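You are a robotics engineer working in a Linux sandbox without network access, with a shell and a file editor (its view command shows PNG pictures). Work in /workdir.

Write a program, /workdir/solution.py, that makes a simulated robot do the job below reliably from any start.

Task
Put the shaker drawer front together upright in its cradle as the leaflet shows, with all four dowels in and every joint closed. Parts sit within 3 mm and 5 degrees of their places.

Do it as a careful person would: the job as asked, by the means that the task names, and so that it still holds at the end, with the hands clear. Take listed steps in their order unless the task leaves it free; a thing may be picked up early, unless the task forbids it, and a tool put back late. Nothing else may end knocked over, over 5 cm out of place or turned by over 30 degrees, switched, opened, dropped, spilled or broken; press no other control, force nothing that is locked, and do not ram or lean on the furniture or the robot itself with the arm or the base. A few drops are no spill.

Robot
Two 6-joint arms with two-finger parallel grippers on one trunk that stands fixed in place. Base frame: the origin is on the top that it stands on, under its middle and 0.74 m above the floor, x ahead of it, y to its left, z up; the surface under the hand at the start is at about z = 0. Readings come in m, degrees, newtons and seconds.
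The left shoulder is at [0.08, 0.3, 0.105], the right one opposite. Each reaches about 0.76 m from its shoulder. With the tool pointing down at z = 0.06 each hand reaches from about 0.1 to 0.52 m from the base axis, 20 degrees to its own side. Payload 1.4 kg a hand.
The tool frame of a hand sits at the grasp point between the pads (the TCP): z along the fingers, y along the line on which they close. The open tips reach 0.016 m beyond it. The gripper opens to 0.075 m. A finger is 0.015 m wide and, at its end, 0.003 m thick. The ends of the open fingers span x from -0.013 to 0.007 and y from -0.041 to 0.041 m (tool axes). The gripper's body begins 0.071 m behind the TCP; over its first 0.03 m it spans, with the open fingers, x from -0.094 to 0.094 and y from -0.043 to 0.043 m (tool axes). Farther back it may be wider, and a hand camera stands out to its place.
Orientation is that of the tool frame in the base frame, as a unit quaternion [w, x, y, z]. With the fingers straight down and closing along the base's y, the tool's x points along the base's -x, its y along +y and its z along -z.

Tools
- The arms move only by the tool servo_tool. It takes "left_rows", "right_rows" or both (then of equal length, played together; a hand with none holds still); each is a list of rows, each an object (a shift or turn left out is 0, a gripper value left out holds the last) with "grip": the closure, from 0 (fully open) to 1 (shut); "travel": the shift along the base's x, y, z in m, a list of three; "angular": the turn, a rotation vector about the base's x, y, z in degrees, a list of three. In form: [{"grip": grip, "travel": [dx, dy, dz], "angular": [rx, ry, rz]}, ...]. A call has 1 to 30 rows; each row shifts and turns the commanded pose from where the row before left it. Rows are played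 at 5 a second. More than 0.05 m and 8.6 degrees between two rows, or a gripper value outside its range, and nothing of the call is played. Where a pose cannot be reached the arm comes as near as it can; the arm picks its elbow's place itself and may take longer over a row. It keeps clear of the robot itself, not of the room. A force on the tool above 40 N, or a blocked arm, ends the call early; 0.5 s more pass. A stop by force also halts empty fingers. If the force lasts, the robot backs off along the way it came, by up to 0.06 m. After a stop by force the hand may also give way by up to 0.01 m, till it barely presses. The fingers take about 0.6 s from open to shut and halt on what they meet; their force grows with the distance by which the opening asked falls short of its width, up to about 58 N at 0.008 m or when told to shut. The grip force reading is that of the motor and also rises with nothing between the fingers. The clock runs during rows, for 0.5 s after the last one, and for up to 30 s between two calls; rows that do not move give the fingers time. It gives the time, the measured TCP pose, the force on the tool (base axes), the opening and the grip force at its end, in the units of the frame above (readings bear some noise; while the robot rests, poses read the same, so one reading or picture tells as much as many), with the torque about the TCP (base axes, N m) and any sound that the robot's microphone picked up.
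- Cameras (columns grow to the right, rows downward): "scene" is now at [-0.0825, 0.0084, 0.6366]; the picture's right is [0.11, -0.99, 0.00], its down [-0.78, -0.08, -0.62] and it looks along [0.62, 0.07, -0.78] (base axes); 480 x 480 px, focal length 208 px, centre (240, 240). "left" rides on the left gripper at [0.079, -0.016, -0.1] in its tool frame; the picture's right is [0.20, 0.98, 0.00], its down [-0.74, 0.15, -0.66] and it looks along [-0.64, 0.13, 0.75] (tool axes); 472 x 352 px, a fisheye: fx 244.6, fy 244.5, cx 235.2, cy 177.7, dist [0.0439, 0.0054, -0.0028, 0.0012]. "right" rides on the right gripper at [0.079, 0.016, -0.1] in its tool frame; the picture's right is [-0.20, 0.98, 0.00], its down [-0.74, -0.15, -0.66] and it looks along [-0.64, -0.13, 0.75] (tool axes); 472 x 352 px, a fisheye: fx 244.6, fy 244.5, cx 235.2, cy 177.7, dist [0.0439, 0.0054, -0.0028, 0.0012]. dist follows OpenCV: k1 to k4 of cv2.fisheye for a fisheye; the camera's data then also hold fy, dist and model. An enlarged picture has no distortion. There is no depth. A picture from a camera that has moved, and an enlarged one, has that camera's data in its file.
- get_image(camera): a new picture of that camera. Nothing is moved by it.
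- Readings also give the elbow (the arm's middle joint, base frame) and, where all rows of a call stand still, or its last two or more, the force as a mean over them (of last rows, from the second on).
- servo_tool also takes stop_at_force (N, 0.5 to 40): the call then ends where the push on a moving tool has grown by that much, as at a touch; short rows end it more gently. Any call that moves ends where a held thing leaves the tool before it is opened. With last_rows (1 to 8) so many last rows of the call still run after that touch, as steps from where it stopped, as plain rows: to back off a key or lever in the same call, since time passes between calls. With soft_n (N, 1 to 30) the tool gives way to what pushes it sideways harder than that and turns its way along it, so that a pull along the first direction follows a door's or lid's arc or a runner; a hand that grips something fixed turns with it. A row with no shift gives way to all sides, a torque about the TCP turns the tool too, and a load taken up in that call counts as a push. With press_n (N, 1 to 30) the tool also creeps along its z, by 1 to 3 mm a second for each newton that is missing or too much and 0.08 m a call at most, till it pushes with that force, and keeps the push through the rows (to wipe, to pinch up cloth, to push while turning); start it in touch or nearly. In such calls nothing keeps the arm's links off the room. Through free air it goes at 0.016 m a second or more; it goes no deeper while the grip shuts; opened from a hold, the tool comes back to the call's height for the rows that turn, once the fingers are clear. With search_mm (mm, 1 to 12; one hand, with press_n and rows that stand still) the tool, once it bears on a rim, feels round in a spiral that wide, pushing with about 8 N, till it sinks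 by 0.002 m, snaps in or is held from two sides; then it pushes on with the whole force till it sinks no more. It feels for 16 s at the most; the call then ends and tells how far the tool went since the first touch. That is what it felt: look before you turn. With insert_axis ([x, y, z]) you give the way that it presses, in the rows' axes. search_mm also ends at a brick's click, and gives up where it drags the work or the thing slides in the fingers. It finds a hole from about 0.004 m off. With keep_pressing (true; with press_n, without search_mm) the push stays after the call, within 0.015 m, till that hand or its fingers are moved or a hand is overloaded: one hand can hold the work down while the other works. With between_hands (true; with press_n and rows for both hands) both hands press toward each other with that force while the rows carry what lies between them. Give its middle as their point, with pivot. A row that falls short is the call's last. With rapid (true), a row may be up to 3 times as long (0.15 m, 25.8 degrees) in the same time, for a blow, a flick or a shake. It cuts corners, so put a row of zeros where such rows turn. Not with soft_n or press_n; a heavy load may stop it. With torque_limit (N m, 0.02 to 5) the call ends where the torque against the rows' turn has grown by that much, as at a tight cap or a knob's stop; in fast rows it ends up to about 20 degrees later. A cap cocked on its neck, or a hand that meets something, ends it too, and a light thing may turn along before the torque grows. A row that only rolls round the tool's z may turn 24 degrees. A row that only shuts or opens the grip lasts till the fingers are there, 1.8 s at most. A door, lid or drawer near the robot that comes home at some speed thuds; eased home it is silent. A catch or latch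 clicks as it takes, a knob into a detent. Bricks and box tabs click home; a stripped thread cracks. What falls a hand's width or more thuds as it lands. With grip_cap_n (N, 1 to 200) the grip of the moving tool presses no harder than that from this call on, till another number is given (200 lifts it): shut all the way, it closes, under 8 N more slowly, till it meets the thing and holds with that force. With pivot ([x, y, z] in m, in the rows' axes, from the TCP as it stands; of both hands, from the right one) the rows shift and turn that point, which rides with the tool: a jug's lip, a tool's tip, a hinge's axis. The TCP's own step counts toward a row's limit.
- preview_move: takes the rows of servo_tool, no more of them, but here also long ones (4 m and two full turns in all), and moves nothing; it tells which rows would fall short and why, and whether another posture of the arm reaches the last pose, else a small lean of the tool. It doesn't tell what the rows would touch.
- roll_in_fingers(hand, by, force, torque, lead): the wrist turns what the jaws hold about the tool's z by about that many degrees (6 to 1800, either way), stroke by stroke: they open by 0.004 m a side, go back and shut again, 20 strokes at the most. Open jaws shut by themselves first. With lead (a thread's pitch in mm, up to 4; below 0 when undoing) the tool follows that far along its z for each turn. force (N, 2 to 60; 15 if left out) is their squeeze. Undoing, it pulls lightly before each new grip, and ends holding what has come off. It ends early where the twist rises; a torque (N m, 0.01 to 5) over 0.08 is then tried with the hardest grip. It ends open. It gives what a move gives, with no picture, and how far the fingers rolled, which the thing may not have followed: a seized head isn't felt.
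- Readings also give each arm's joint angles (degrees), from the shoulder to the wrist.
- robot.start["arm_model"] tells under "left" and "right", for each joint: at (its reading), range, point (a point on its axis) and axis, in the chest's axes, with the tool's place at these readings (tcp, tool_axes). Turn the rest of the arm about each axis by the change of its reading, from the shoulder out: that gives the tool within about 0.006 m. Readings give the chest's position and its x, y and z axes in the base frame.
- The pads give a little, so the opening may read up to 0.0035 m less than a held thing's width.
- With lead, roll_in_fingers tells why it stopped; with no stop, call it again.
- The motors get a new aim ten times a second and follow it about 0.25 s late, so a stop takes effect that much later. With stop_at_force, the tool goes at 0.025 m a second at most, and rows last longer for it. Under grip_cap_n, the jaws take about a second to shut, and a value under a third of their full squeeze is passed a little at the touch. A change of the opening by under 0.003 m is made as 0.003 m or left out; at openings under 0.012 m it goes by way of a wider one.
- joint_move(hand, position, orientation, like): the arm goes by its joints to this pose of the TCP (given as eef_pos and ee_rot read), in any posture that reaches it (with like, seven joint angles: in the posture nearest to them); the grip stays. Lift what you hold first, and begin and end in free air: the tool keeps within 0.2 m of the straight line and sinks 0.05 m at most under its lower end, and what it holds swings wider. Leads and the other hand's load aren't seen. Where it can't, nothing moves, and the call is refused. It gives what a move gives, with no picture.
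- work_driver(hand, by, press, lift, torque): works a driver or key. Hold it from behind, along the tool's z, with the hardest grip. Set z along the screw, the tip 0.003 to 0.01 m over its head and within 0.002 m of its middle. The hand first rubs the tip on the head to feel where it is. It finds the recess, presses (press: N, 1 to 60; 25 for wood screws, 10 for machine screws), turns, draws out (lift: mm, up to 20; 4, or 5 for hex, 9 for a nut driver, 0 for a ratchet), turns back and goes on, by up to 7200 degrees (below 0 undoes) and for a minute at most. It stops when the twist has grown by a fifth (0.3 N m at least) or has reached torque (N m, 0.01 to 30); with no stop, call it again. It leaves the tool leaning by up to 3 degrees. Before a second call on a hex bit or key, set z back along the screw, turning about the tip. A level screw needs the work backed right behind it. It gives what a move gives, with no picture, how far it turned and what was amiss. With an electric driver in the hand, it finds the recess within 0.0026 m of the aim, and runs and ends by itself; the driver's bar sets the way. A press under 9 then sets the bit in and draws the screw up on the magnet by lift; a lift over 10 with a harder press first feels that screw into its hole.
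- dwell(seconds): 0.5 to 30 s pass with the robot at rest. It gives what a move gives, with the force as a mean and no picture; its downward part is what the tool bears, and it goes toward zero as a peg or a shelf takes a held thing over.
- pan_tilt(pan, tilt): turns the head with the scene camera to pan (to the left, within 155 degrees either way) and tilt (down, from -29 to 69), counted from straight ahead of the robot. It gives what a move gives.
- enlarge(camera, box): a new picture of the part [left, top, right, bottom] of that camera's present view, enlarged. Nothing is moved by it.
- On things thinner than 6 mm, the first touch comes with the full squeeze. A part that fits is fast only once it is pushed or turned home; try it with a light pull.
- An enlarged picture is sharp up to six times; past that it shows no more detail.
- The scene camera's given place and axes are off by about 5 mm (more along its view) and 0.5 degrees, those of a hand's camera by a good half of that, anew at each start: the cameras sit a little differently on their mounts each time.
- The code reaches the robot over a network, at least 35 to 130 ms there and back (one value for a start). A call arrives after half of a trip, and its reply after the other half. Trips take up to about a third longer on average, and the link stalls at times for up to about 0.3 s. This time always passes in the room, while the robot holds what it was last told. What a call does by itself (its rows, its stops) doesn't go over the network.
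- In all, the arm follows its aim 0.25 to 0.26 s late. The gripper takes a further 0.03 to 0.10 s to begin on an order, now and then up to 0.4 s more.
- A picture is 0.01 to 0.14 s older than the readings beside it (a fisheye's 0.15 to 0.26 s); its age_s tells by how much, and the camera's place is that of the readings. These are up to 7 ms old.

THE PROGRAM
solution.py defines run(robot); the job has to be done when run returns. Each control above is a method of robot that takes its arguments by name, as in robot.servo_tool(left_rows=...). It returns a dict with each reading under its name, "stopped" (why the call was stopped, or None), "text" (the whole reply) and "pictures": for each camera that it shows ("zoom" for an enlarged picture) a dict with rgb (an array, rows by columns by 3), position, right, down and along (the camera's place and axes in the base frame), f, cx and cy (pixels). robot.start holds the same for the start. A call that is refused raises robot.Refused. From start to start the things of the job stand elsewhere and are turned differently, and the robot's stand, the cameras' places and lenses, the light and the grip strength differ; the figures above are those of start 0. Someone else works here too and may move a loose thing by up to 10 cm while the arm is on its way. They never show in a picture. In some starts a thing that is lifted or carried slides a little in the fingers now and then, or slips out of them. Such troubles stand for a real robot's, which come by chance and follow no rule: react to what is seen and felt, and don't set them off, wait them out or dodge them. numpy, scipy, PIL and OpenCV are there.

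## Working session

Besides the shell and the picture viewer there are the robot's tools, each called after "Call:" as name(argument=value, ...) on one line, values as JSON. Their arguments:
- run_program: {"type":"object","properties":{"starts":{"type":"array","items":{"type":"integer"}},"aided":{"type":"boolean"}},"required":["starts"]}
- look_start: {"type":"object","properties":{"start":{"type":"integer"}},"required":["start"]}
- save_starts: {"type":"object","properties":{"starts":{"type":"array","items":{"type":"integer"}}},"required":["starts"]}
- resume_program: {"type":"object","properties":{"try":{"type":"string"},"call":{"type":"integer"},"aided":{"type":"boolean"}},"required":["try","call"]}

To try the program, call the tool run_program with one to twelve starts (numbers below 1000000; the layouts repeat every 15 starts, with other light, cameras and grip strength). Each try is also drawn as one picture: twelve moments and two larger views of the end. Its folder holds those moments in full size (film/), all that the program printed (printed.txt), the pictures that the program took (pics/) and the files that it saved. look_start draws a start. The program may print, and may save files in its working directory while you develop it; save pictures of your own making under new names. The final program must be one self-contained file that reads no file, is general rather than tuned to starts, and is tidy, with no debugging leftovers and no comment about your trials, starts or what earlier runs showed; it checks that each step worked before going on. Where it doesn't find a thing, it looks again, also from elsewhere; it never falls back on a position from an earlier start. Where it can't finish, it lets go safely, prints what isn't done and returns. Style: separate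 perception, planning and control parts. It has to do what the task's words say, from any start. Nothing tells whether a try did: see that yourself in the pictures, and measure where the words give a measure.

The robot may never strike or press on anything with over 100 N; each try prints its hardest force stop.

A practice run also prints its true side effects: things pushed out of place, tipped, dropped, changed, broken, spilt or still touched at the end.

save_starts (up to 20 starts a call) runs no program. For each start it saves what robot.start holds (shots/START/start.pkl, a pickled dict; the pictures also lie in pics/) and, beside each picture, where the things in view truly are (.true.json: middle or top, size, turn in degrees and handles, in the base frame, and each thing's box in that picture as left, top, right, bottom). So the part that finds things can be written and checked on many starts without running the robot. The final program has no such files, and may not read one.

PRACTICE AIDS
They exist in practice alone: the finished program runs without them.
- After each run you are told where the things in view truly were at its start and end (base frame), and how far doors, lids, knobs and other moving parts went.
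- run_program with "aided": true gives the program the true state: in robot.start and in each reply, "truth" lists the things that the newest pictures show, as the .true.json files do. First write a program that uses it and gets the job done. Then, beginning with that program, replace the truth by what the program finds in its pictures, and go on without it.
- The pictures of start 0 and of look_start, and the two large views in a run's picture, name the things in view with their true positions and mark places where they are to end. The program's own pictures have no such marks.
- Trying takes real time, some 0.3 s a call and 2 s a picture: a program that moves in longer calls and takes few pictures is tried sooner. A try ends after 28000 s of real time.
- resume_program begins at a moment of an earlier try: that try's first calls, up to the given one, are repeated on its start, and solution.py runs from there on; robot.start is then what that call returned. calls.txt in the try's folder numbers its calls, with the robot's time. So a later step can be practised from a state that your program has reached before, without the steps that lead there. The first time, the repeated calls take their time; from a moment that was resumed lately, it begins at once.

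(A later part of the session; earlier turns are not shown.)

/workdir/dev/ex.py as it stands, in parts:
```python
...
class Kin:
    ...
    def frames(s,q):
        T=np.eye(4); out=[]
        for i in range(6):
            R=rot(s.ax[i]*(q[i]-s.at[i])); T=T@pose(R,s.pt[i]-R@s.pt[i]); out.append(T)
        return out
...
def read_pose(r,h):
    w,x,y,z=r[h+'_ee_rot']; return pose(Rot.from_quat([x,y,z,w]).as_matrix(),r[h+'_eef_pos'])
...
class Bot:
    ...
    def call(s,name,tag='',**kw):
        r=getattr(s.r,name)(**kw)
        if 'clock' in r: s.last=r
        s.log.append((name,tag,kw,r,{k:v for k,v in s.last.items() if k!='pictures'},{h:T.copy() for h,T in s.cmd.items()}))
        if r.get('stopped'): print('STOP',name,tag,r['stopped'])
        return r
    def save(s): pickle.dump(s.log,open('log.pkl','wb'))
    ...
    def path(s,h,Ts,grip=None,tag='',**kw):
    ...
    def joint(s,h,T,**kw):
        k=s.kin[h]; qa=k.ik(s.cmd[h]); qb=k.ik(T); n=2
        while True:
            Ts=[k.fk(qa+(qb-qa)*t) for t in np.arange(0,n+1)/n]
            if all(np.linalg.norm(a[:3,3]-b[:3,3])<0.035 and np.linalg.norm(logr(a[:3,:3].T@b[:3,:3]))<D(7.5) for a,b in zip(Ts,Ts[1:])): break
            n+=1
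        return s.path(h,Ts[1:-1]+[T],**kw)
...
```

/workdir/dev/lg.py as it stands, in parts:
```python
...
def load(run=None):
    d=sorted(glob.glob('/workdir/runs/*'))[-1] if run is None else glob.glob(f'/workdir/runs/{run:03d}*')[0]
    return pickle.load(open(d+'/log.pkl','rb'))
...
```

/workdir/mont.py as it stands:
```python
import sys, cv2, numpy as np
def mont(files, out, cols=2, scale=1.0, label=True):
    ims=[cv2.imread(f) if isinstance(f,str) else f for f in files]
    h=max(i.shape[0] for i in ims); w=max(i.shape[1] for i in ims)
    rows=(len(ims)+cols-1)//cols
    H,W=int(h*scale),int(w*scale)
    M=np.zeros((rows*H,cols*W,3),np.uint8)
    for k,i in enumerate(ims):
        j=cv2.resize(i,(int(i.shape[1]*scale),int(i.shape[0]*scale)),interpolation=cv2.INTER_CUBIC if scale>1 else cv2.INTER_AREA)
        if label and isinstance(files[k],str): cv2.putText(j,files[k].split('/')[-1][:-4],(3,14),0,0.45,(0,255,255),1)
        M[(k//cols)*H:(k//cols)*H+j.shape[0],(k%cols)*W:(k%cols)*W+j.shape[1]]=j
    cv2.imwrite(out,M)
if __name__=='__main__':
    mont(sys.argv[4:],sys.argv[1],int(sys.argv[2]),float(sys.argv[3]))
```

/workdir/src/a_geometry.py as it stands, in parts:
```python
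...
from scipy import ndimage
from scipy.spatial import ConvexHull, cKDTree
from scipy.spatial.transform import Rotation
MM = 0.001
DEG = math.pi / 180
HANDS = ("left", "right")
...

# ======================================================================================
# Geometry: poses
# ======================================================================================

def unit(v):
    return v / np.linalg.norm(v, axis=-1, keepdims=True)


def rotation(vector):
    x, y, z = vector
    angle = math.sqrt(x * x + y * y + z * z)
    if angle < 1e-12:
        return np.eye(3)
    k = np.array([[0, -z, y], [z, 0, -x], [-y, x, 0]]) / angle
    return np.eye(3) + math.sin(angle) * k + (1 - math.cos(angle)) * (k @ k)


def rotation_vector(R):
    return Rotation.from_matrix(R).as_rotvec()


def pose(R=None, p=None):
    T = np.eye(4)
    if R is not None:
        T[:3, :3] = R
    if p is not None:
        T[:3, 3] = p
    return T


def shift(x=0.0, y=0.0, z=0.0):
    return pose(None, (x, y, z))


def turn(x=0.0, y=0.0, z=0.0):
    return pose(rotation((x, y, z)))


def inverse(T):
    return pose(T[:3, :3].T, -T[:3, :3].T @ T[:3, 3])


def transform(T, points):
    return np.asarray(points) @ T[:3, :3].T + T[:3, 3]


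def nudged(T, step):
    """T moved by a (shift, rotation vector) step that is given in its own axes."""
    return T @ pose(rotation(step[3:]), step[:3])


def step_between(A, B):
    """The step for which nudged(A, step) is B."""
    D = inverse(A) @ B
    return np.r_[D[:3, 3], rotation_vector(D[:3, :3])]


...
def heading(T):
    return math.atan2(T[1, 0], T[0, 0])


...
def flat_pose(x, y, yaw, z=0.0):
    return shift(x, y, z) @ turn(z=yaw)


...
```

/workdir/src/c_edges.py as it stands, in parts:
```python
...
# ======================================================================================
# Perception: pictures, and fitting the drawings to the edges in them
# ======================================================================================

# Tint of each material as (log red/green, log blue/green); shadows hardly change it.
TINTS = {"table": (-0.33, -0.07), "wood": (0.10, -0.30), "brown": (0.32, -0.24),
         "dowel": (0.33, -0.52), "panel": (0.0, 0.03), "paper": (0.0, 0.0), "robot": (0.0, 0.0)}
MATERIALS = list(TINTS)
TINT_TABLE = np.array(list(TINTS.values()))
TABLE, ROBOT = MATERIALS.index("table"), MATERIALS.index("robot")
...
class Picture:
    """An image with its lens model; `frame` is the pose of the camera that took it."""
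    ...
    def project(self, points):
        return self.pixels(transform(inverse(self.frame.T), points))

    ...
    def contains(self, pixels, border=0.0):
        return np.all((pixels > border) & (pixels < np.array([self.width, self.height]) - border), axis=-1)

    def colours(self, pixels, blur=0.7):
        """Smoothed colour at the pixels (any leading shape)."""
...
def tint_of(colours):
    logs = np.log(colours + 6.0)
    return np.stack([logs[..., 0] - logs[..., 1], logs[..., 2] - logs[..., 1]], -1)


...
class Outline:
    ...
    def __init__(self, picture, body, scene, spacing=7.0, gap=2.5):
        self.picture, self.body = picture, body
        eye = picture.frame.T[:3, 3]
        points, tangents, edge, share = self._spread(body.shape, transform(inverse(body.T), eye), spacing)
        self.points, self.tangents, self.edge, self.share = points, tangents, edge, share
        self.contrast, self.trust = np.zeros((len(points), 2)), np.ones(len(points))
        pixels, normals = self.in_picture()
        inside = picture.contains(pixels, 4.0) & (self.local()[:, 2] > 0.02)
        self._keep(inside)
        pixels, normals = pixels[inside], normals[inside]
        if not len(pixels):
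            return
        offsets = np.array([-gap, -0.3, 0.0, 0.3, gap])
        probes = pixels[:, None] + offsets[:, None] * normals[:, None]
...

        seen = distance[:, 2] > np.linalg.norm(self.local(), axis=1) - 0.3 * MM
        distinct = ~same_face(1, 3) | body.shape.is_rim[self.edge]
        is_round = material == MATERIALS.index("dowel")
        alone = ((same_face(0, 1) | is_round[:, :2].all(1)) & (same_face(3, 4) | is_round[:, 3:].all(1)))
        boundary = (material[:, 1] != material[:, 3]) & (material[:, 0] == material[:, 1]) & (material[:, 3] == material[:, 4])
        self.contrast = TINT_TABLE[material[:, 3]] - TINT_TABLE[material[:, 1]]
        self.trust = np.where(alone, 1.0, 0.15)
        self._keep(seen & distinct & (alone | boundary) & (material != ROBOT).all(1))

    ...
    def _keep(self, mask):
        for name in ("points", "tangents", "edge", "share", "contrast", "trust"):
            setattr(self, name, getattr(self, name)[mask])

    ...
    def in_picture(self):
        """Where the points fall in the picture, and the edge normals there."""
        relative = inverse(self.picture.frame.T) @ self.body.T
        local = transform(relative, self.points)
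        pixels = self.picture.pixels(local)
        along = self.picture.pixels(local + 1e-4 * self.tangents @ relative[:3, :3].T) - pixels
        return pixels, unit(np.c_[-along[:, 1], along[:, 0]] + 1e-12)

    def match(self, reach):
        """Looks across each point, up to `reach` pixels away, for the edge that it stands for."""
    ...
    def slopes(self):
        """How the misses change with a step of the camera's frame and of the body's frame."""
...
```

View /workdir/view/a.png

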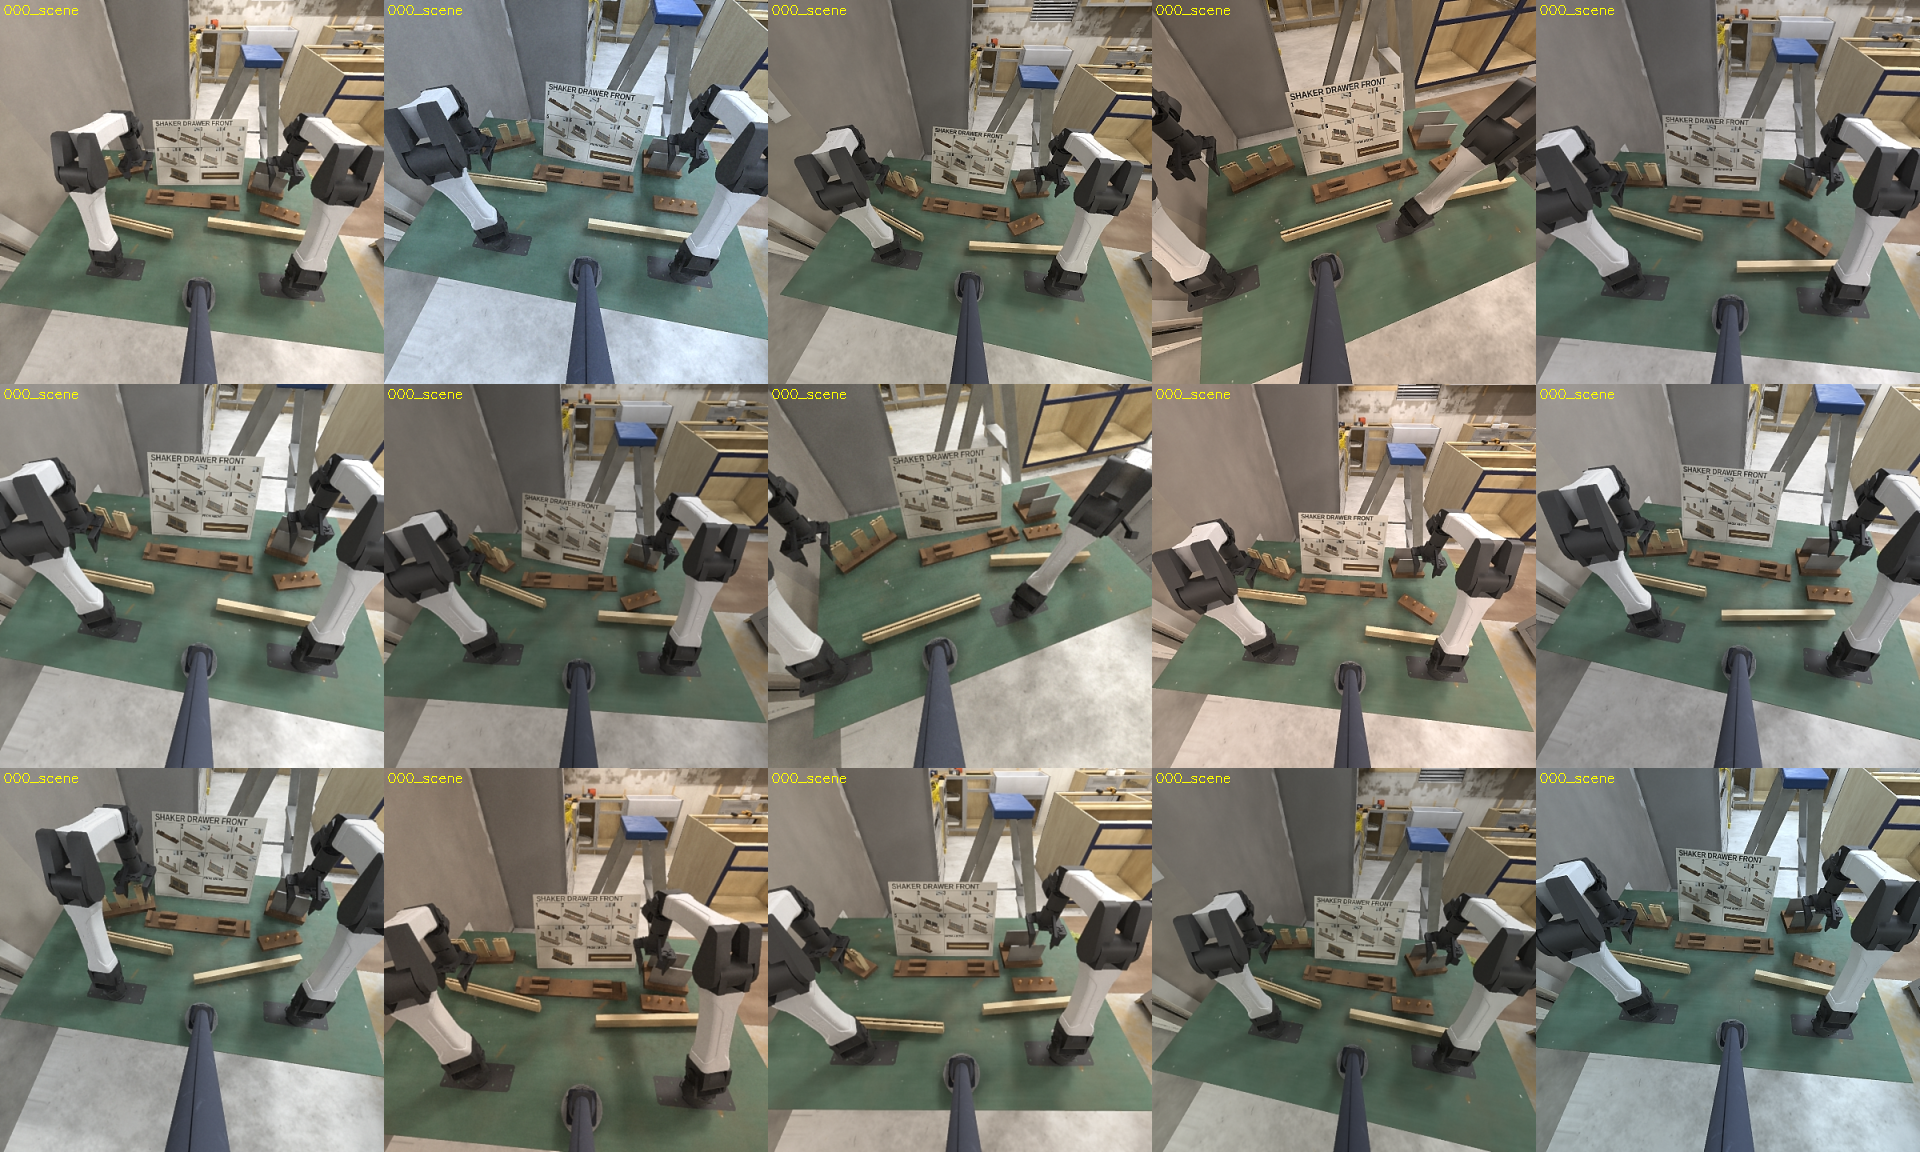

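```bash
cd /workdir; cp src/a_geometry.py dev/a_geometry_old.py; cp src/c_edges.py dev/c_edges_old.py
python - <<'E'
s=open('src/a_geometry.py').read()
head=s[:s.index('# ======================================================================================\n# Geometry: solids')]
body='''# ======================================================================================
# Geometry: solids and the drawings of the parts (drawn in mm, kept in m)
# ======================================================================================

class Solid:
    """A convex piece of one material: its corners, face planes and edges."""

    def __init__(self, corners, material):
        corners = np.asarray(corners, float)
        hull = ConvexHull(corners)
        _, first, face_of = np.unique(np.round(hull.equations * [1, 1, 1, 100], 4) + 0.0, axis=0,
                                      return_index=True, return_inverse=True)
        self.material = material
        self.corners = corners[hull.vertices]
        self.triangles = corners[hull.simplices]
        self.planes = hull.equations[first]
        ends, normals = [], []
        for i, (triangle, neighbours) in enumerate(zip(hull.simplices, hull.neighbors)):
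            for k, j in enumerate(neighbours):
                if j > i and face_of[i] != face_of[j]:
                    ends.append(corners[np.delete(triangle, k)])
                    normals.append([hull.equations[i, :3], hull.equations[j, :3]])
        self.edges = np.array(ends)
        self.edge_normals = np.array(normals)
        self.centre = (self.corners.min(0) + self.corners.max(0)) / 2
        self.half = self.corners.max(0) - self.centre
        self.radius = np.linalg.norm(self.corners - self.centre, axis=1).max()


class Shape:
    """Convex solids, and the rims of the holes that are bored in them."""

    def __init__(self, solids, rims=()):
        self.solids = solids
        self.corners = np.vstack([s.corners for s in solids])
        self.low, self.high = self.corners.min(0), self.corners.max(0)
        self.material = solids[0].material
        self.edges = np.concatenate([s.edges for s in solids] + [r[0] for r in rims])
        self.edge_normals = np.concatenate([s.edge_normals for s in solids] + [r[1] for r in rims])
        self.is_rim = np.arange(len(self.edges)) >= sum(len(s.edges) for s in solids)
        self._skins = {}

    def skin(self, spacing):
        """Points all over the surface, about `spacing` apart."""
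        if spacing not in self._skins:
            points = [self.corners]
            for a, b, c in np.concatenate([s.triangles for s in self.solids]):
                n = math.ceil(2 * max(np.linalg.norm(v) for v in (b - a, c - a, c - b)) / spacing)
                u, v = np.array([(i, j) for i in range(n + 1) for j in range(n + 1 - i)]).T[..., None] / n
                points.append(a + u * (b - a) + v * (c - a))
            points = np.vstack(points)
            tree, taken, kept = cKDTree(points), np.zeros(len(points), bool), []
            for i, point in enumerate(points):
                if not taken[i]:
                    kept.append(point)
                    taken[tree.query_ball_point(point, 0.75 * spacing)] = True
            self._skins[spacing] = np.array(kept)
        return self._skins[spacing]


def box_corners(xs, ys, zs):
    return np.array(list(itertools.product(xs, ys, zs)), float) * MM


def box(xs, ys, zs, material):
    return Solid(box_corners(xs, ys, zs), material)


def loft(material, *layers):
    """The convex solid through rectangular layers, each given as (xs, ys, zs)."""
    return Solid(np.vstack([box_corners(*layer) for layer in layers]), material)


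def ring(x, y, z, radius, count=20):
    a = np.arange(count) * 2 * math.pi / count
    return np.c_[x + radius * np.cos(a), y + radius * np.sin(a), np.full(count, z)] * MM


def hole_rim(x, z, facing, groove=0.0):
    points = ring(x, 0, z, 5.06, 24)
    edges = np.stack([points, np.roll(points, -1, 0)], 1)
    edges = edges[np.abs(edges.mean(1)[:, 1]) > groove * MM]
    inward = unit(np.array([x, 0, z]) * MM - edges.mean(1))
    return edges, np.stack([np.tile([0, 0, facing], (len(edges), 1)), inward], 1)


def tenon(x0, x1, end):
    return loft("wood", ((x0, x1), (-2.9, 2.9), (end * 45, end * 52)),
                ((x0 + 0.9, x1 - 0.9), (-2.0, 2.0), (end * 53,)))


SIDES = (-1, 1)
CRADLE_FLOOR = 11.8


def draw_cradle():
    solids = [box((-215, 215), (-40, 40), (0, CRADLE_FLOOR), "brown")]
    for e in SIDES:
        solids += [loft("brown", ((e * 85, e * 155), (f * 9.9, f * 27.8), (CRADLE_FLOOR, 29.6)),
                        ((e * 85, e * 155), (f * 12.9, f * 27.8), (33.6,))) for f in SIDES]
        solids.append(loft("brown", ((e * 190.8, e * 208.8), (-25, 25), (CRADLE_FLOOR, 29.6)),
                           ((e * 193.8, e * 208.8), (-25, 25), (33.6,))))
    return Shape(solids)


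def draw_rail():
    lips = [box((-190, 190), (f * 3.3, f * 9.5), (16, 25), "wood") for f in SIDES]
    return Shape([box((-190, 190), (-9.5, 9.5), (-25, 16), "wood")] + lips,
                 [hole_rim(e * 165, 25, 1, groove=3.6) for e in SIDES])


def draw_stile():
    lips = [box((16, 25), (f * 3.3, f * 9.5), (-45, 45), "wood") for f in SIDES]
    tenons = [tenon(x0, x1, e) for e in SIDES for x0, x1 in ((-25, -7.5), (7.5, 15.5))]
    return Shape([box((-25, 16), (-9.5, 9.5), (-45, 45), "wood")] + lips + tenons,
                 [hole_rim(0, e * 45, e) for e in SIDES])


def draw_muntin():
    lips = [box((e * 11, e * 20), (f * 3.3, f * 9.5), (-45, 45), "wood") for e in SIDES for f in SIDES]
    return Shape([box((-11, 11), (-9.5, 9.5), (-45, 45), "wood")] + lips + [tenon(-10.3, 10.3, e) for e in SIDES])


def draw_finger(side):
    """One finger, with its pad on y = 0."""
    knee = [(3.2, 0, -16), (3.2, 7.1, -16), (-30, 0, -16), (-28, 6, -16)]
    tip = [(3.2, 0, 10.5), (2.8, 2.6, 10.8), (-8, 0, 10.5), (-8, 2.6, 10.8)]
    root = [(4.5, 2.5, -52), (5, 22.5, -52), (-58, 2, -52), (-58, 22.5, -52)]
    return Shape([Solid(np.array(corners) * [1, side, 1] * MM, "robot") for corners in (tip + knee, knee + root)]
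                 + [loft("robot", ((-62, 5), (side * 2.5, side * 22.5), (-52,)),
                         ((-92, 8), (side * 4, side * 24), (-60, -75)))])


CRADLE, RAIL, STILE, MUNTIN = draw_cradle(), draw_rail(), draw_stile(), draw_muntin()
PANEL = Shape([box((-68.3, 68.3), (-2.9, 2.9), (-53, 53), "panel")])
DOWEL = Shape([Solid(np.vstack([ring(0, 0, e * z, r) for e in SIDES for z, r in ((16.95, 4.76), (19.05, 3.3))]),
                     "dowel")])
STILE_HOLDER = Shape([box((-125, 125), (-35, 35), (0, 19), "brown")])
PANEL_HOLDER = Shape([box((-80, 80), (-65, 65), (0, 25), "brown")])
DOWEL_HOLDER = Shape([box((-80, 80), (-30, 30), (0, 19), "brown")])
LEAFLET = Shape([box((-210, 210), (-2, 2), (-162, 162), "paper")])
FINGERS = {side: draw_finger(side) for side in SIDES}
PALM = Shape([box((-94, 14), (-46, 46), (-95, -71), "robot"), box((-76, -12), (-32, 32), (-200, -95), "robot")])


# ======================================================================================
# Geometry: the kinematics of an arm
# ======================================================================================

def about(axis, angles):
    """Rotation matrices about the x (0), y (1) or z (2) axis for an array of angles."""
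    R = np.zeros(np.shape(angles) + (3, 3))
    i, j = (axis + 1) % 3, (axis + 2) % 3
    R[..., axis, axis] = 1
    R[..., i, i] = R[..., j, j] = np.cos(angles)
    R[..., j, i] = np.sin(angles)
    R[..., i, j] = -R[..., j, i]
    return R


class Chain:
    """Closed-form kinematics. The joints are swing, shoulder, elbow, wrist pitch, wrist yaw and roll."""

    def __init__(self, model, chest):
        points, at = np.array(model["point"]) + chest, np.radians(model["at"])
        roll_axis = unit(np.array(model["axis"][6]))
        wrist = points[6] + roll_axis * ((points[5] - points[6]) @ roll_axis)
        forearm = points[4] - points[3]
        self.base = np.r_[points[0][:2], points[1][2]]
        self.shoulder_offset = np.linalg.norm(points[1] - self.base)
        self.lengths = np.linalg.norm([points[3] - points[1], forearm, wrist - points[4]], axis=1)
        self.elbow_kink = at[1] + at[3] - math.acos(unit(forearm)[2])
        self.tool = np.array(model["tool_axes"]) @ (np.array(model["tcp"]) + chest - wrist) * [1, 0, 1]
        limits = np.radians(model["range"])[[0, 1, 3, 4, 5, 6]]
        limits[0] = np.array([-1, 1]) * np.abs(limits[0]).min()
        limits[4] -= limits[4].mean()
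        self.low, self.high = limits.T

    def joints_at(self, q):
        """Places of the shoulder, the elbow and the two wrist joints."""
        pitch = np.stack([q[..., 1], q[..., 1] + q[..., 2] - self.elbow_kink, q[..., 1:4].sum(-1)], -1)
        start = np.zeros(q.shape[:-1] + (1,))
        out = np.concatenate([start, self.lengths * np.sin(pitch)], -1).cumsum(-1) + self.shoulder_offset
        up = np.concatenate([start, self.lengths * np.cos(pitch)], -1).cumsum(-1)
        return self.base + np.stack([out * np.cos(q[..., :1]), out * np.sin(q[..., :1]), up], -1)

    def forward(self, q):
        R = about(2, q[..., 0]) @ about(1, q[..., 1:4].sum(-1)) @ about(0, -q[..., 4]) @ about(2, q[..., 5])
        T = np.zeros(q.shape[:-1] + (4, 4))
        T[..., :3, :3], T[..., :3, 3], T[..., 3, 3] = R, self.joints_at(q)[..., 3, :] + R @ self.tool, 1
        return T

    def solve(self, T):
        """Joint angles for tool poses; NaN where a pose is out of reach."""
        R = T[..., :3, :3]
        wrist = T[..., :3, 3] - R @ self.tool - self.base
        swing = np.arctan2(wrist[..., 1], wrist[..., 0])
        local = about(2, -swing) @ R
        pitch = np.arctan2(local[..., 0, 2], local[..., 2, 2]) % (2 * math.pi)
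        yaw = np.arcsin(np.clip(local[..., 1, 2], -1, 1))
        roll = np.arctan2(local[..., 1, 0], local[..., 1, 1])
        upper, fore, link = self.lengths
        out = np.hypot(wrist[..., 0], wrist[..., 1]) - self.shoulder_offset - link * np.sin(pitch)
        up = wrist[..., 2] - link * np.cos(pitch)
        cosine = (out ** 2 + up ** 2 - upper ** 2 - fore ** 2) / (2 * upper * fore)
        bend = np.arccos(np.where(np.abs(cosine) < 1, cosine, np.nan))
        shoulder = np.arctan2(out, up) - np.arctan2(fore * np.sin(bend), upper + fore * np.cos(bend))
        elbow = bend + self.elbow_kink
        return np.stack([swing, shoulder, elbow, pitch - shoulder - elbow, yaw, roll], -1)

    def jacobian(self, q):
        """Steps of the tool, in its own axes, per radian of each joint."""
        T = self.forward(q)
        return np.array([step_between(T, moved) for moved in self.forward(q + 1e-5 * np.eye(6))]).T / 1e-5

    def margin(self, q):
        """Angle left to the nearest joint limit or to a stretched or locked posture."""
        room = np.minimum(q - self.low, self.high - q).min(-1)
        room = np.minimum(room, (q[..., 2] - self.elbow_kink - 12 * DEG) / 2)
        return np.nan_to_num(np.minimum(room, 80 * DEG - np.abs(q[..., 4])), nan=-1.0)
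'''
head=head.replace('from scipy.spatial import ConvexHull','from scipy.spatial import ConvexHull, cKDTree')
open('src/a_geometry.py','w').write(head+body)
E
cd dev; cat > t.py <<'E'
import sys; sys.path[:0]=['/workdir/dev','/workdir/src','/workdir']
from a_geometry import *
import pickle,ex,time
np.set_printoptions(suppress=True,precision=4,linewidth=200)
for S in (0,1,3,9):
  s=pickle.load(open(f'/workdir/shots/{S}/start.pkl','rb'))
  for h in HANDS:
    c=Chain(s['arm_model'][h],np.array(s['chest position']))
    T=ex.read_pose(s,h); q=c.solve(T)
    print(c.base,c.shoulder_offset,c.lengths,c.elbow_kink/DEG,c.tool,(q/DEG).round(2),s[h+'_joint angles'],np.abs(c.forward(q)-T).max())
q=np.random.uniform(-1,1,(1000,6))*[1,.5,.5,.5,1.3,2]+[0,.3,1.5,.5,0,0]
print(np.nanpercentile(np.abs(c.solve(c.forward(q))-q).max(1),[50,90,99]))
t=time.time(); print([len(x.skin(.01)) for x in(FINGERS[1],PALM,RAIL,PANEL,STILE,DOWEL)],time.time()-t)
E
python t.py
```

```text
[0.0601 0.3001 0.1048] 0.020000999975001255 [0.264  0.2523 0.074 ] 13.762642335925031 [ 0.044  -0.      0.1663] [-0.37 25.5  76.16 80.74 -0.47 -0.36] [0.4, 25.5, 0.0, 76.1, 80.7, 89.6, 0.4] 2.220446049250313e-16
[ 0.0601 -0.2999  0.1048] 0.020000999975001255 [0.264  0.2522 0.0741] 13.769157369670676 [ 0.044  -0.      0.1662] [ 0.38 26.49 73.72 81.51 -0.56  0.39] [0.4, 26.5, 0.0, 73.7, 81.5, 90.5, 0.4] 3.3306690738754696e-16
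[0.0598 0.3    0.1049] 0.020047942537826664 [0.264  0.2522 0.074 ] 13.759238863964764 [0.044  0.     0.1663] [28.68  7.62 99.61 73.12  0.06 28.45] [-28.7, 7.6, 0.0, 99.7, 73.0, 90.1, -28.5] 2.3158558404290375e-16
[ 0.0598 -0.3     0.1049] 0.020000999975001245 [0.264  0.2523 0.074 ] 13.75318366714324 [0.044  0.     0.1663] [ 0.44 26.57 73.4  81.75  0.35  0.21] [0.4, 26.6, 0.0, 73.4, 81.7, 89.6, 0.3] 4.440892098500626e-16
[0.0599 0.3    0.105 ] 0.020000999975001255 [0.264  0.2523 0.0739] 13.763192418147037 [ 0.044  -0.      0.1663] [-0.4  25.68 73.8  81.54 -0.35 -0.52] [0.4, 25.8, 0.0, 73.7, 81.7, 89.7, 0.5] 4.440892098500626e-16
[ 0.0599 -0.3     0.105 ] 0.02002423531623618 [0.264  0.2522 0.074 ] 13.765808190142666 [0.044  0.     0.1663] [-78.31  16.69  84.64  78.27  -0.32 -78.08] [-78.3, 16.6, 0.0, 84.7, 78.1, 90.3, -78.2] 2.220446049250313e-16
[0.0601 0.3    0.105 ] 0.01995294464483878 [0.2641 0.2523 0.074 ] 13.746497154988761 [ 0.044  -0.      0.1663] [28.17  7.37 97.6  75.28  0.26 27.94] [-28.2, 7.5, 0.0, 97.4, 75.4, 90.3, -28.0] 2.220446049250313e-16
[ 0.0601 -0.3     0.105 ] 0.020000249998437525 [0.264  0.2523 0.0739] 13.747887328184733 [ 0.044  -0.      0.1663] [ 0.26 24.4  73.71 80.97  0.34  0.26] [0.3, 24.4, 0.0, 73.7, 81.0, 89.7, 0.3] 2.220446049250313e-16
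[0. 0. 0.]
[184, 777, 776, 413, 203, 13] 0.17331719398498535
```

```bash
cd /workdir; git init -q . 2>/dev/null; printf 'runs/\nshots/\nview/\npics/\nstart0/\n*.pkl\n__pycache__/\n.link\n' > .gitignore; mv src/c_edges.py src/b_edges.py
python - <<'E'
s=open('src/b_edges.py').read()
s=s.replace('''# Tint of each material as (log red/green, log blue/green); shadows hardly change it.
TINTS = {"table": (-0.33, -0.07), "wood": (0.10, -0.30), "brown": (0.32, -0.24),
         "dowel": (0.33, -0.52), "panel": (0.0, 0.03), "paper": (0.0, 0.0), "robot": (0.0, 0.0)}
''','''# Tint of each material: log red/green, log blue/green and, with little weight, log brightness.
TINTS = {"table": (-0.30, -0.10, 0.0), "wood": (0.12, -0.30, 0.14), "brown": (0.36, -0.28, -0.03),
         "dowel": (0.33, -0.52, 0.06), "panel": (0.0, 0.02, 0.04), "paper": (0.0, -0.03, 0.17),
         "robot": (0.0, 0.0, -0.12)}
''')
s=s.replace('''    return np.stack([logs[..., 0] - logs[..., 1], logs[..., 2] - logs[..., 1]], -1)''','''    return np.stack([logs[..., 0] - logs[..., 1], logs[..., 2] - logs[..., 1], 0.2 * logs[..., 1]], -1)''')
s=s.replace("self.contrast, self.trust = np.zeros((len(points), 2)), np.ones(len(points))","self.contrast, self.trust = np.zeros((len(points), 3)), np.ones(len(points))")
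s=s.replace('''        self._keep(seen & distinct & (alone | boundary) & (material != ROBOT).all(1))''','''        unscreened = (material != ROBOT).all(1) | ((body.shape.material == "robot") & boundary)
        self._keep(seen & distinct & (alone | boundary) & unscreened)''')
s+='''
    def variances(self):
        """Variance of each miss. The points of one edge share the drawing's error, so they count less."""
        fellows = np.bincount(self.edge)[self.edge]
        drawing = 0.1 * MM * self.picture.focal[0] / np.linalg.norm(self.local(), axis=1)
        return 0.4 ** 2 + 0.5 * fellows * (0.25 ** 2 + drawing ** 2)

    def hits(self):
        """Which points have an edge of the picture right under them."""
        return (self.weight > 0) & (np.abs(self.misses()) < 1.2)


def spread(shifts, turns):
    """Covariance of a pose from standard deviations in mm and degrees, along and about its own axes."""
    return np.diag(np.r_[np.broadcast_to(shifts, 3) * MM, np.broadcast_to(turns, 3) * DEG] ** 2)


def carried(T):
    """Matrix that turns a step of one frame into the step of a frame that rides on it at T."""
    Rt = T[:3, :3].T
    return np.block([[Rt, Rt @ np.cross(np.eye(3), T[:3, 3]).T], [np.zeros((3, 3)), Rt]])


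class Tie:
    """The belief that a frame stands at `expected`, in the axes of the frame `base` or of the world."""

    def __init__(self, frame, covariance, base=None, expected=None):
        self.frame, self.base, self.information = frame, base, np.linalg.inv(covariance)
        self.expected = self.actual() if expected is None else expected

    def actual(self):
        return self.frame.T if self.base is None else inverse(self.base.T) @ self.frame.T


class Fit:
    """Moves the tied frames until the outlines of the bodies lie on the edges in the pictures."""

    def __init__(self, views, scene, ties):
        self.views, self.scene, self.ties = views, scene, ties
        self.frames = list(dict.fromkeys(tie.frame for tie in ties))
        self.outlines, self.information = [], None

    def run(self, reaches=(14, 8, 5, 3, 2)):
        for reach in reaches:
            outlines = (Outline(picture, body, self.scene) for picture, bodies in self.views for body in bodies)
            self.outlines = [outline for outline in outlines if len(outline.points)]
            for outline in self.outlines:
                outline.match(reach)
            for _ in range(3):
                self._improve(max(reach / 2.5, 0.8))
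        return self

    def _columns(self, count, *slopes):
        J = np.zeros((count, 6 * len(self.frames)))
        for frame, slope in slopes:
            if frame in self.frames:
                first = 6 * self.frames.index(frame)
                J[:, first:first + 6] += slope
        return J

    def _improve(self, tolerance):
        H, g = 0.0, 0.0
        for tie in self.ties:
            J = self._columns(6, (tie.frame, np.eye(6)), (tie.base, -carried(tie.actual())))
            H = H + J.T @ tie.information @ J
            g = g - J.T @ tie.information @ step_between(tie.expected, tie.actual())
        for outline in self.outlines:
            misses = outline.misses()
            weight = outline.weight / (1 + (misses / tolerance) ** 2) ** 2 / outline.variances()
            J = self._columns(len(misses), *zip((outline.picture.frame, outline.body.frame), outline.slopes()))
            H, g = H + J.T @ (J * weight[:, None]), g - J.T @ (weight * misses)
        self.information = H
        for frame, step in zip(self.frames, np.linalg.solve(H, g).reshape(-1, 6)):
            frame.T = nudged(frame.T, step)

    def covariance(self, frame, base=None):
        """Uncertainty of a frame, in the world or as seen from another frame."""
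        relative = frame.T if base is None else inverse(base.T) @ frame.T
        J = self._columns(6, (frame, np.eye(6)), (base, -carried(relative)))
        return J @ np.linalg.solve(self.information, J.T)

    def support(self, body=None, picture=None):
        """The share of the clear-cut edge points that were found, and their number."""
        hits = [o.hits()[np.linalg.norm(o.contrast, axis=1) > 0.1] for o in self.outlines
                if body in (None, o.body) and picture in (None, o.picture)]
        hits = np.concatenate(hits + [[]])
        return hits.sum() / (len(hits) + 1), len(hits)


def best_shift(picture, bodies, scene, reach):
    """The bodies' middle in the picture, and the shift in pixels that lays their outlines best on its edges."""
    pixels, normals, contrast = np.zeros((0, 2)), np.zeros((0, 2)), np.zeros((0, 3))
    for outline in (Outline(picture, body, scene) for body in bodies):
        if len(outline.points):
            clear = np.linalg.norm(outline.contrast, axis=1) > 0.1
            pixels, normals, contrast = (np.vstack([old, new[clear]]) for old, new in zip(
                (pixels, normals, contrast), outline.in_picture() + (outline.contrast,)))
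    if len(pixels) < 8:
        return picture.centre, np.zeros(2)
    steps = np.arange(-reach, reach + 1, 2.0)
    shifts = np.stack(np.meshgrid(steps, steps), -1).reshape(-1, 2)
    at, across = pixels[:, None] + shifts, 3 * normals[:, None]
    change = tint_of(picture.colours(at + across, 2.0)) - tint_of(picture.colours(at - across, 2.0))
    agreement = (change * contrast[:, None]).sum(2) / (contrast ** 2).sum(1)[:, None]
    merit = (np.clip(agreement, -0.7, 0.7) * picture.contains(at)).mean(0)
    return pixels.mean(0), shifts[(merit - 0.03 * (shifts ** 2).sum(1) / reach ** 2).argmax()]
'''
open('src/b_edges.py','w').write(s)
E
cat > src/c_search.py <<'E'
from b_edges import *
# ======================================================================================
# Perception: searching the table for things whose place is not known
# ======================================================================================

WORK_AREA = ((0.0, 0.78), (-0.9, 0.85))


def table_grid(spacing):
    xs, ys = (np.arange(low, high, spacing) for low, high in WORK_AREA)
    return np.stack(np.meshgrid(xs, ys), -1).reshape(-1, 2)


class TableMap:
    """How likely each pixel of an overview is to show each material."""

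    def __init__(self, picture):
        self.picture = picture
        tints = tint_of(cv2.GaussianBlur(picture.rgb.astype(np.float32), (0, 0), 0.7))
        grid = table_grid(0.01)
        pixels = picture.project(np.c_[grid, np.zeros(len(grid))])
        columns, rows = pixels[picture.contains(pixels)].astype(int).T
        samples = tints[rows, columns]
        greenest = samples[samples[:, 0] < np.percentile(samples[:, 0], 45)]
        tints = tints - (np.median(greenest, axis=0) - TINT_TABLE[TABLE])
        distances = (((tints[:, :, None] - TINT_TABLE) / (0.1, 0.1, 0.07)) ** 2).sum(-1)
        likelihood = np.exp(-0.5 * (distances - distances.min(-1, keepdims=True)))
        likelihood[..., MATERIALS.index("dowel")] *= 0.2
        self.maps = dict(zip(MATERIALS, np.moveaxis(likelihood / likelihood.sum(-1, keepdims=True), -1, 0).copy()))

    def at(self, material, points):
        pixels = self.picture.project(points)
        inside = self.picture.contains(pixels)
        columns, rows = np.moveaxis(np.where(inside[..., None], pixels, 0).astype(int), -1, 0)
        return self.maps[material][rows, columns] * inside

    def explain(self, shape, T):
        """Takes the pixels of a known thing out of the search."""
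        outline = cv2.convexHull((self.picture.project(transform(T, shape.corners)) - 0.5).round().astype(np.int32))
        for material, likelihood in self.maps.items():
            if material != "table":
                cv2.fillConvexPoly(likelihood, outline, 0.0)

    def merits(self, shape, attitude, places):
        """How well the shape's box matches the picture at each (x, y, yaw), with `attitude` as its rest pose."""
        middle, half = (shape.low + shape.high) / 2, (shape.high - shape.low) / 2
        signs, faces, lengths = [], [], []
        for axis, a, b in itertools.product(range(3), SIDES, SIDES):
            i, j = (axis + 1) % 3, (axis + 2) % 3
            count = 1 + int(half[axis] / 0.035)
            for along in (np.arange(count) + 0.5) / count * 2 - 1:
                signs.append(np.roll([along, a, b], axis))
                faces.append((i + 3 * (a > 0), j + 3 * (b > 0)))
                lengths.append(half[axis] / count)
        signs, faces = np.array(signs), np.array(faces)
        R = about(2, places[:, 2]) @ attitude[:3, :3]
        centres = R @ middle + np.c_[places[:, :2], np.full(len(places), attitude[2, 3])]
        eye = np.einsum("nji,nj->ni", R, self.picture.frame.T[:3, 3] - centres)
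        facing = np.c_[eye < -half, eye > half]
        weights = (facing[:, faces[:, 0]] != facing[:, faces[:, 1]]) * lengths

        def seen(material, points):
            return self.at(material, centres[:, None] + points @ R.transpose(0, 2, 1))

        inner, outer = signs * np.maximum(half - 4 * MM, 0.3 * half), signs * (half + 6 * MM)
        rim = seen(shape.material, inner) * (1 - seen(shape.material, outer)) * (0.4 + 0.6 * seen("table", outer))
        filled = seen(shape.material, inner[::3] * 0.5).mean(1)
        return 0.8 * (rim * weights).sum(1) / weights.sum(1) + 0.2 * filled

    def find(self, shape, attitude, yaws=(0.0, math.pi), near=None):
        """The best pose of a shape at rest, and its merit between 0 and 1. `near` is (x, y, radius)."""
        size = np.linalg.norm(shape.high - shape.low)
        spacing, turn_step = min(max(size / 25, 3 * MM), 9 * MM), min(0.03 / size, 15 * DEG)
        grid = table_grid(spacing)
        if near is not None:
            grid = grid[np.linalg.norm(grid - near[:2], axis=1) < near[2]]
        middle = np.c_[grid, np.full(len(grid), transform(attitude, (shape.low + shape.high) / 2)[2])]
        around = middle[:, None] + size / 5 * np.array([[0, 0, 0], [1, 0, 0], [-1, 0, 0], [0, 1, 0], [0, -1, 0]])
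        likelihood = self.at(shape.material, around)
        grid = grid[(likelihood[:, 0] > 0.4) | ((likelihood > 0.4).sum(1) >= 2)]
        if not len(grid):
            return attitude, 0.0
        places = np.vstack([np.c_[grid, np.full(len(grid), yaw)] for yaw in np.arange(*yaws, turn_step)])
        merits = np.concatenate([self.merits(shape, attitude, chunk) for chunk in np.array_split(places, len(places) // 4000 + 1)])
        steps = np.array(list(itertools.product((-1, 0, 1), repeat=3))) * (spacing, spacing, turn_step)
        for scale in (0.5, 0.3, 0.15):
            places = (places[np.argsort(-merits)[:25], None] + scale * steps).reshape(-1, 3)
            merits = self.merits(shape, attitude, places)
        return flat_pose(*places[merits.argmax()]) @ attitude, merits.max()
E
cat > dev/t_search.py <<'E'
import sys; sys.path[:0]=['/workdir/dev','/workdir/src','/workdir']
from c_search import *
import pickle,time,json,glob
from mont import mont
LEAN=shift(z=.1325)@turn(x=-36*DEG)
def truth(S): return json.load(open(glob.glob(f'/workdir/shots/{S}/pics/*scene*.true.json')[0]))['things']
ims=[]; out={}
for S in map(int,sys.argv[1:]):
    s=pickle.load(open(f'/workdir/shots/{S}/start.pkl','rb')); p=Picture(s['pictures']['scene']); t=time.time()
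    M=TableMap(p); tr=truth(S); txt=''
    im=cv2.resize(p.rgb[:,:,::-1],None,fx=2,fy=2)
    lab=np.stack([M.maps[m] for m in MATERIALS],-1)@np.array([[60,140,60],[120,220,240],[30,70,150],[0,140,255],[160,120,120],[255,255,255],[30,30,30]])
    for n,sh,A,yw in (('leaflet',LEAFLET,LEAN,(-140*DEG,-40*DEG)),('cradle',CRADLE,np.eye(4),(-np.pi,0)),('grooved rail',RAIL,shift(z=.025),(-np.pi,0)),('grooved rail',RAIL,shift(z=.025),(-np.pi,0)),('stile holder',STILE_HOLDER,np.eye(4),(-np.pi,0)),('panel holder',PANEL_HOLDER,np.eye(4),(-np.pi,0)),('dowel holder',DOWEL_HOLDER,np.eye(4),(-np.pi,0))):
        T,m=M.find(sh,A,yw); M.explain(sh,T); out[S,n]=T
        c=[x for x in tr if x['name']==n]
        if c:
            x=min(c,key=lambda x:np.linalg.norm(np.array(x['centre'][:2])-T[:2,3])); e=f"{np.linalg.norm(np.array(x['centre'][:2])-T[:2,3])*1000:.0f}/{(heading(T)/DEG-x['yaw']+90)%180-90:.0f}"
        else: e=f'{T[0,3]:.3f},{T[1,3]:.3f},{heading(T)/DEG:.0f}'
        txt+=f' {n[:6]} {m:.2f} {e} |'
        cv2.polylines(im,[cv2.convexHull((p.project(transform(T,sh.corners))*2).astype(np.int32))],True,(255,0,255),1)
    print(S,f'{time.time()-t:.1f}s',txt); ims+=[im[160:800],cv2.resize(lab.astype(np.uint8),None,fx=2,fy=2)[160:800]]
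mont(ims[:12],'/workdir/view/a.png',4,0.5)
pickle.dump(out,open('/workdir/dev/search.pkl','wb'))
E
cd dev; python t_search.py $(seq 0 14)
```

```text
0 3.6s  leafle 0.24 241/22 | cradle 0.16 0.351,-0.138,-79 | groove 0.37 36/1 | groove 0.33 257/11 | stile  0.14 803/-41 | panel  0.08 752/12 | dowel  0.09 317/57 |
1 3.8s  leafle 0.25 276/50 | cradle 0.13 0.352,0.070,-79 | groove 0.40 15/-0 | groove 0.31 24/1 | stile  0.21 21/-0 | panel  0.17 250/-55 | dowel  0.16 515/21 |
2 3.9s  leafle 0.26 265/33 | cradle 0.17 0.303,-0.031,-89 | groove 0.36 16/1 | groove 0.32 217/-9 | stile  0.16 639/-9 | panel  0.14 494/-32 | dowel  0.21 696/-51 |
3 3.3s  leafle 0.27 0.467,-0.243,-93 | cradle 0.20 0.471,0.088,-78 | groove 0.40 223/1 | groove 0.43 7/0 | stile  0.20 722/61 | panel  0.21 145/62 | dowel  0.25 497/-5 |
4 3.5s  leafle 0.22 324/43 | cradle 0.15 0.287,-0.201,-128 | groove 0.57 2/-1 | groove 0.30 302/9 | stile  0.19 50/-3 | panel  0.12 520/52 | dowel  0.15 385/72 |
5 3.4s  leafle 0.23 287/25 | cradle 0.15 0.349,-0.132,-82 | groove 0.39 74/-0 | groove 0.29 336/1 | stile  0.18 17/1 | panel  0.13 501/-13 | dowel  0.23 14/-2 |
6 3.8s  leafle 0.22 248/32 | cradle 0.14 0.390,0.061,-101 | groove 0.50 9/0 | groove 0.33 229/-14 | stile  0.21 724/48 | panel  0.12 516/5 | dowel  0.15 357/2 |
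7 2.2s  leafle 0.15 0.695,-0.492,-48 | cradle 0.23 0.388,-0.436,-96 | groove 0.43 11/-1 | groove 0.26 504/26 | stile  0.34 25/-0 | panel  0.20 49/64 | dowel  0.30 465/8 |
8 3.2s  leafle 0.21 10/2 | cradle 0.15 0.321,-0.231,-105 | groove 0.47 6/1 | groove 0.30 189/-21 | stile  0.18 317/25 | panel  0.11 728/-51 | dowel  0.11 209/32 |
9 3.3s  leafle 0.26 347/33 | cradle 0.16 0.361,-0.025,-89 | groove 0.39 24/-0 | groove 0.30 5/0 | stile  0.23 15/1 | panel  0.20 183/-57 | dowel  0.24 517/46 |
10 2.5s  leafle 0.22 204/25 | cradle 0.18 0.361,-0.130,-99 | groove 0.33 53/0 | groove 0.30 203/-29 | stile  0.19 33/0 | panel  0.16 503/12 | dowel  0.11 326/-19 |
11 3.1s  leafle 0.21 12/1 | cradle 0.20 0.369,-0.125,-98 | groove 0.54 4/1 | groove 0.31 16/0 | stile  0.27 342/-5 | panel  0.18 745/20 | dowel  0.15 82/-8 |
12 3.3s  leafle 0.23 270/38 | cradle 0.18 0.351,-0.126,-105 | groove 0.33 82/1 | groove 0.24 77/-0 | stile  0.18 307/70 | panel  0.12 718/-27 | dowel  0.11 96/23 |
13 3.8s  leafle 0.27 12/1 | cradle 0.14 0.293,-0.020,-107 | groove 0.53 15/-1 | groove 0.37 19/0 | stile  0.17 15/-3 | panel  0.11 496/27 | dowel  0.17 151/-10 |
14 3.8s  leafle 0.26 276/34 | cradle 0.16 0.366,-0.126,-103 | groove 0.55 19/1 | groove 0.31 92/0 | stile  0.19 283/46 | panel  0.14 724/-42 | dowel  0.15 382/41 |
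```

View /workdir/view/a.png

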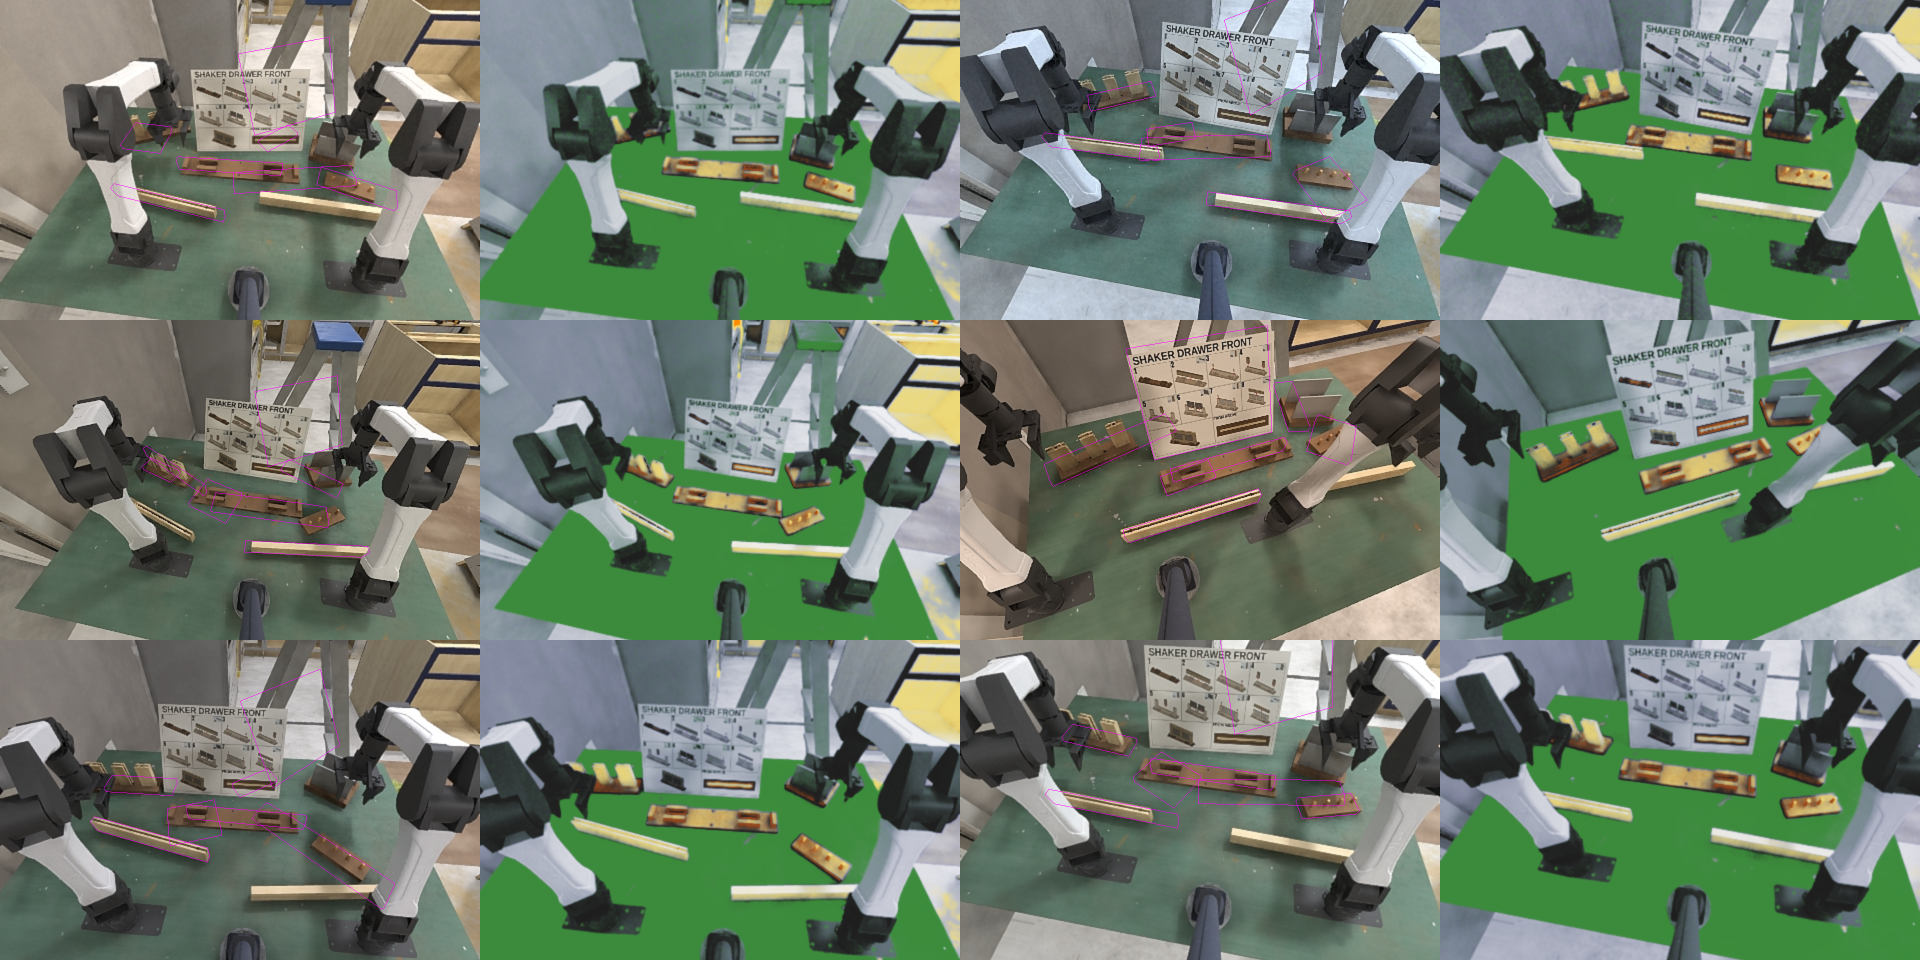

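```bash
cd /workdir; cat > solution.py <<'E'
import sys; sys.path[:0]=['/workdir/dev','/workdir/src']
from ex import Bot
import ex, pickle
from c_search import *
def run(robot):
    b=Bot(robot)
    try: go(b,robot)
    finally: b.save()
def go(b,robot):
    pickle.dump(robot.start,open('start.pkl','wb'))
    for h in HANDS:
        c=Chain(robot.start['arm_model'][h],np.array(robot.start['chest position']))
        q=c.solve(b.cmd[h]); park=np.radians([0,-45,70,60,0,0]); mid=(q+park)/2; mid[0]=q[0]
        qs=np.vstack([np.linspace(q,mid,15)[1:],np.linspace(mid,park,17)[1:]])
        r=b.path(h,list(c.forward(qs)))
        print(h,r[h+'_joint angles'],r['stopped'])
    r=b.call('get_image','wide',camera='scene'); p=Picture(r['pictures']['scene'])
    g=table_grid(0.05); px=p.project(np.c_[g,np.zeros(len(g))]); px=px[p.contains(px)]
    top=int(px[:,1].min())-20; print(px.min(0),px.max(0))
    for y in (top,top+160):
        for x in (0,160,320):
            if y+160<=480: b.call('enlarge','tile',camera='scene',box=[x,y,x+160,y+160])
E
```

```text
(no output)
```

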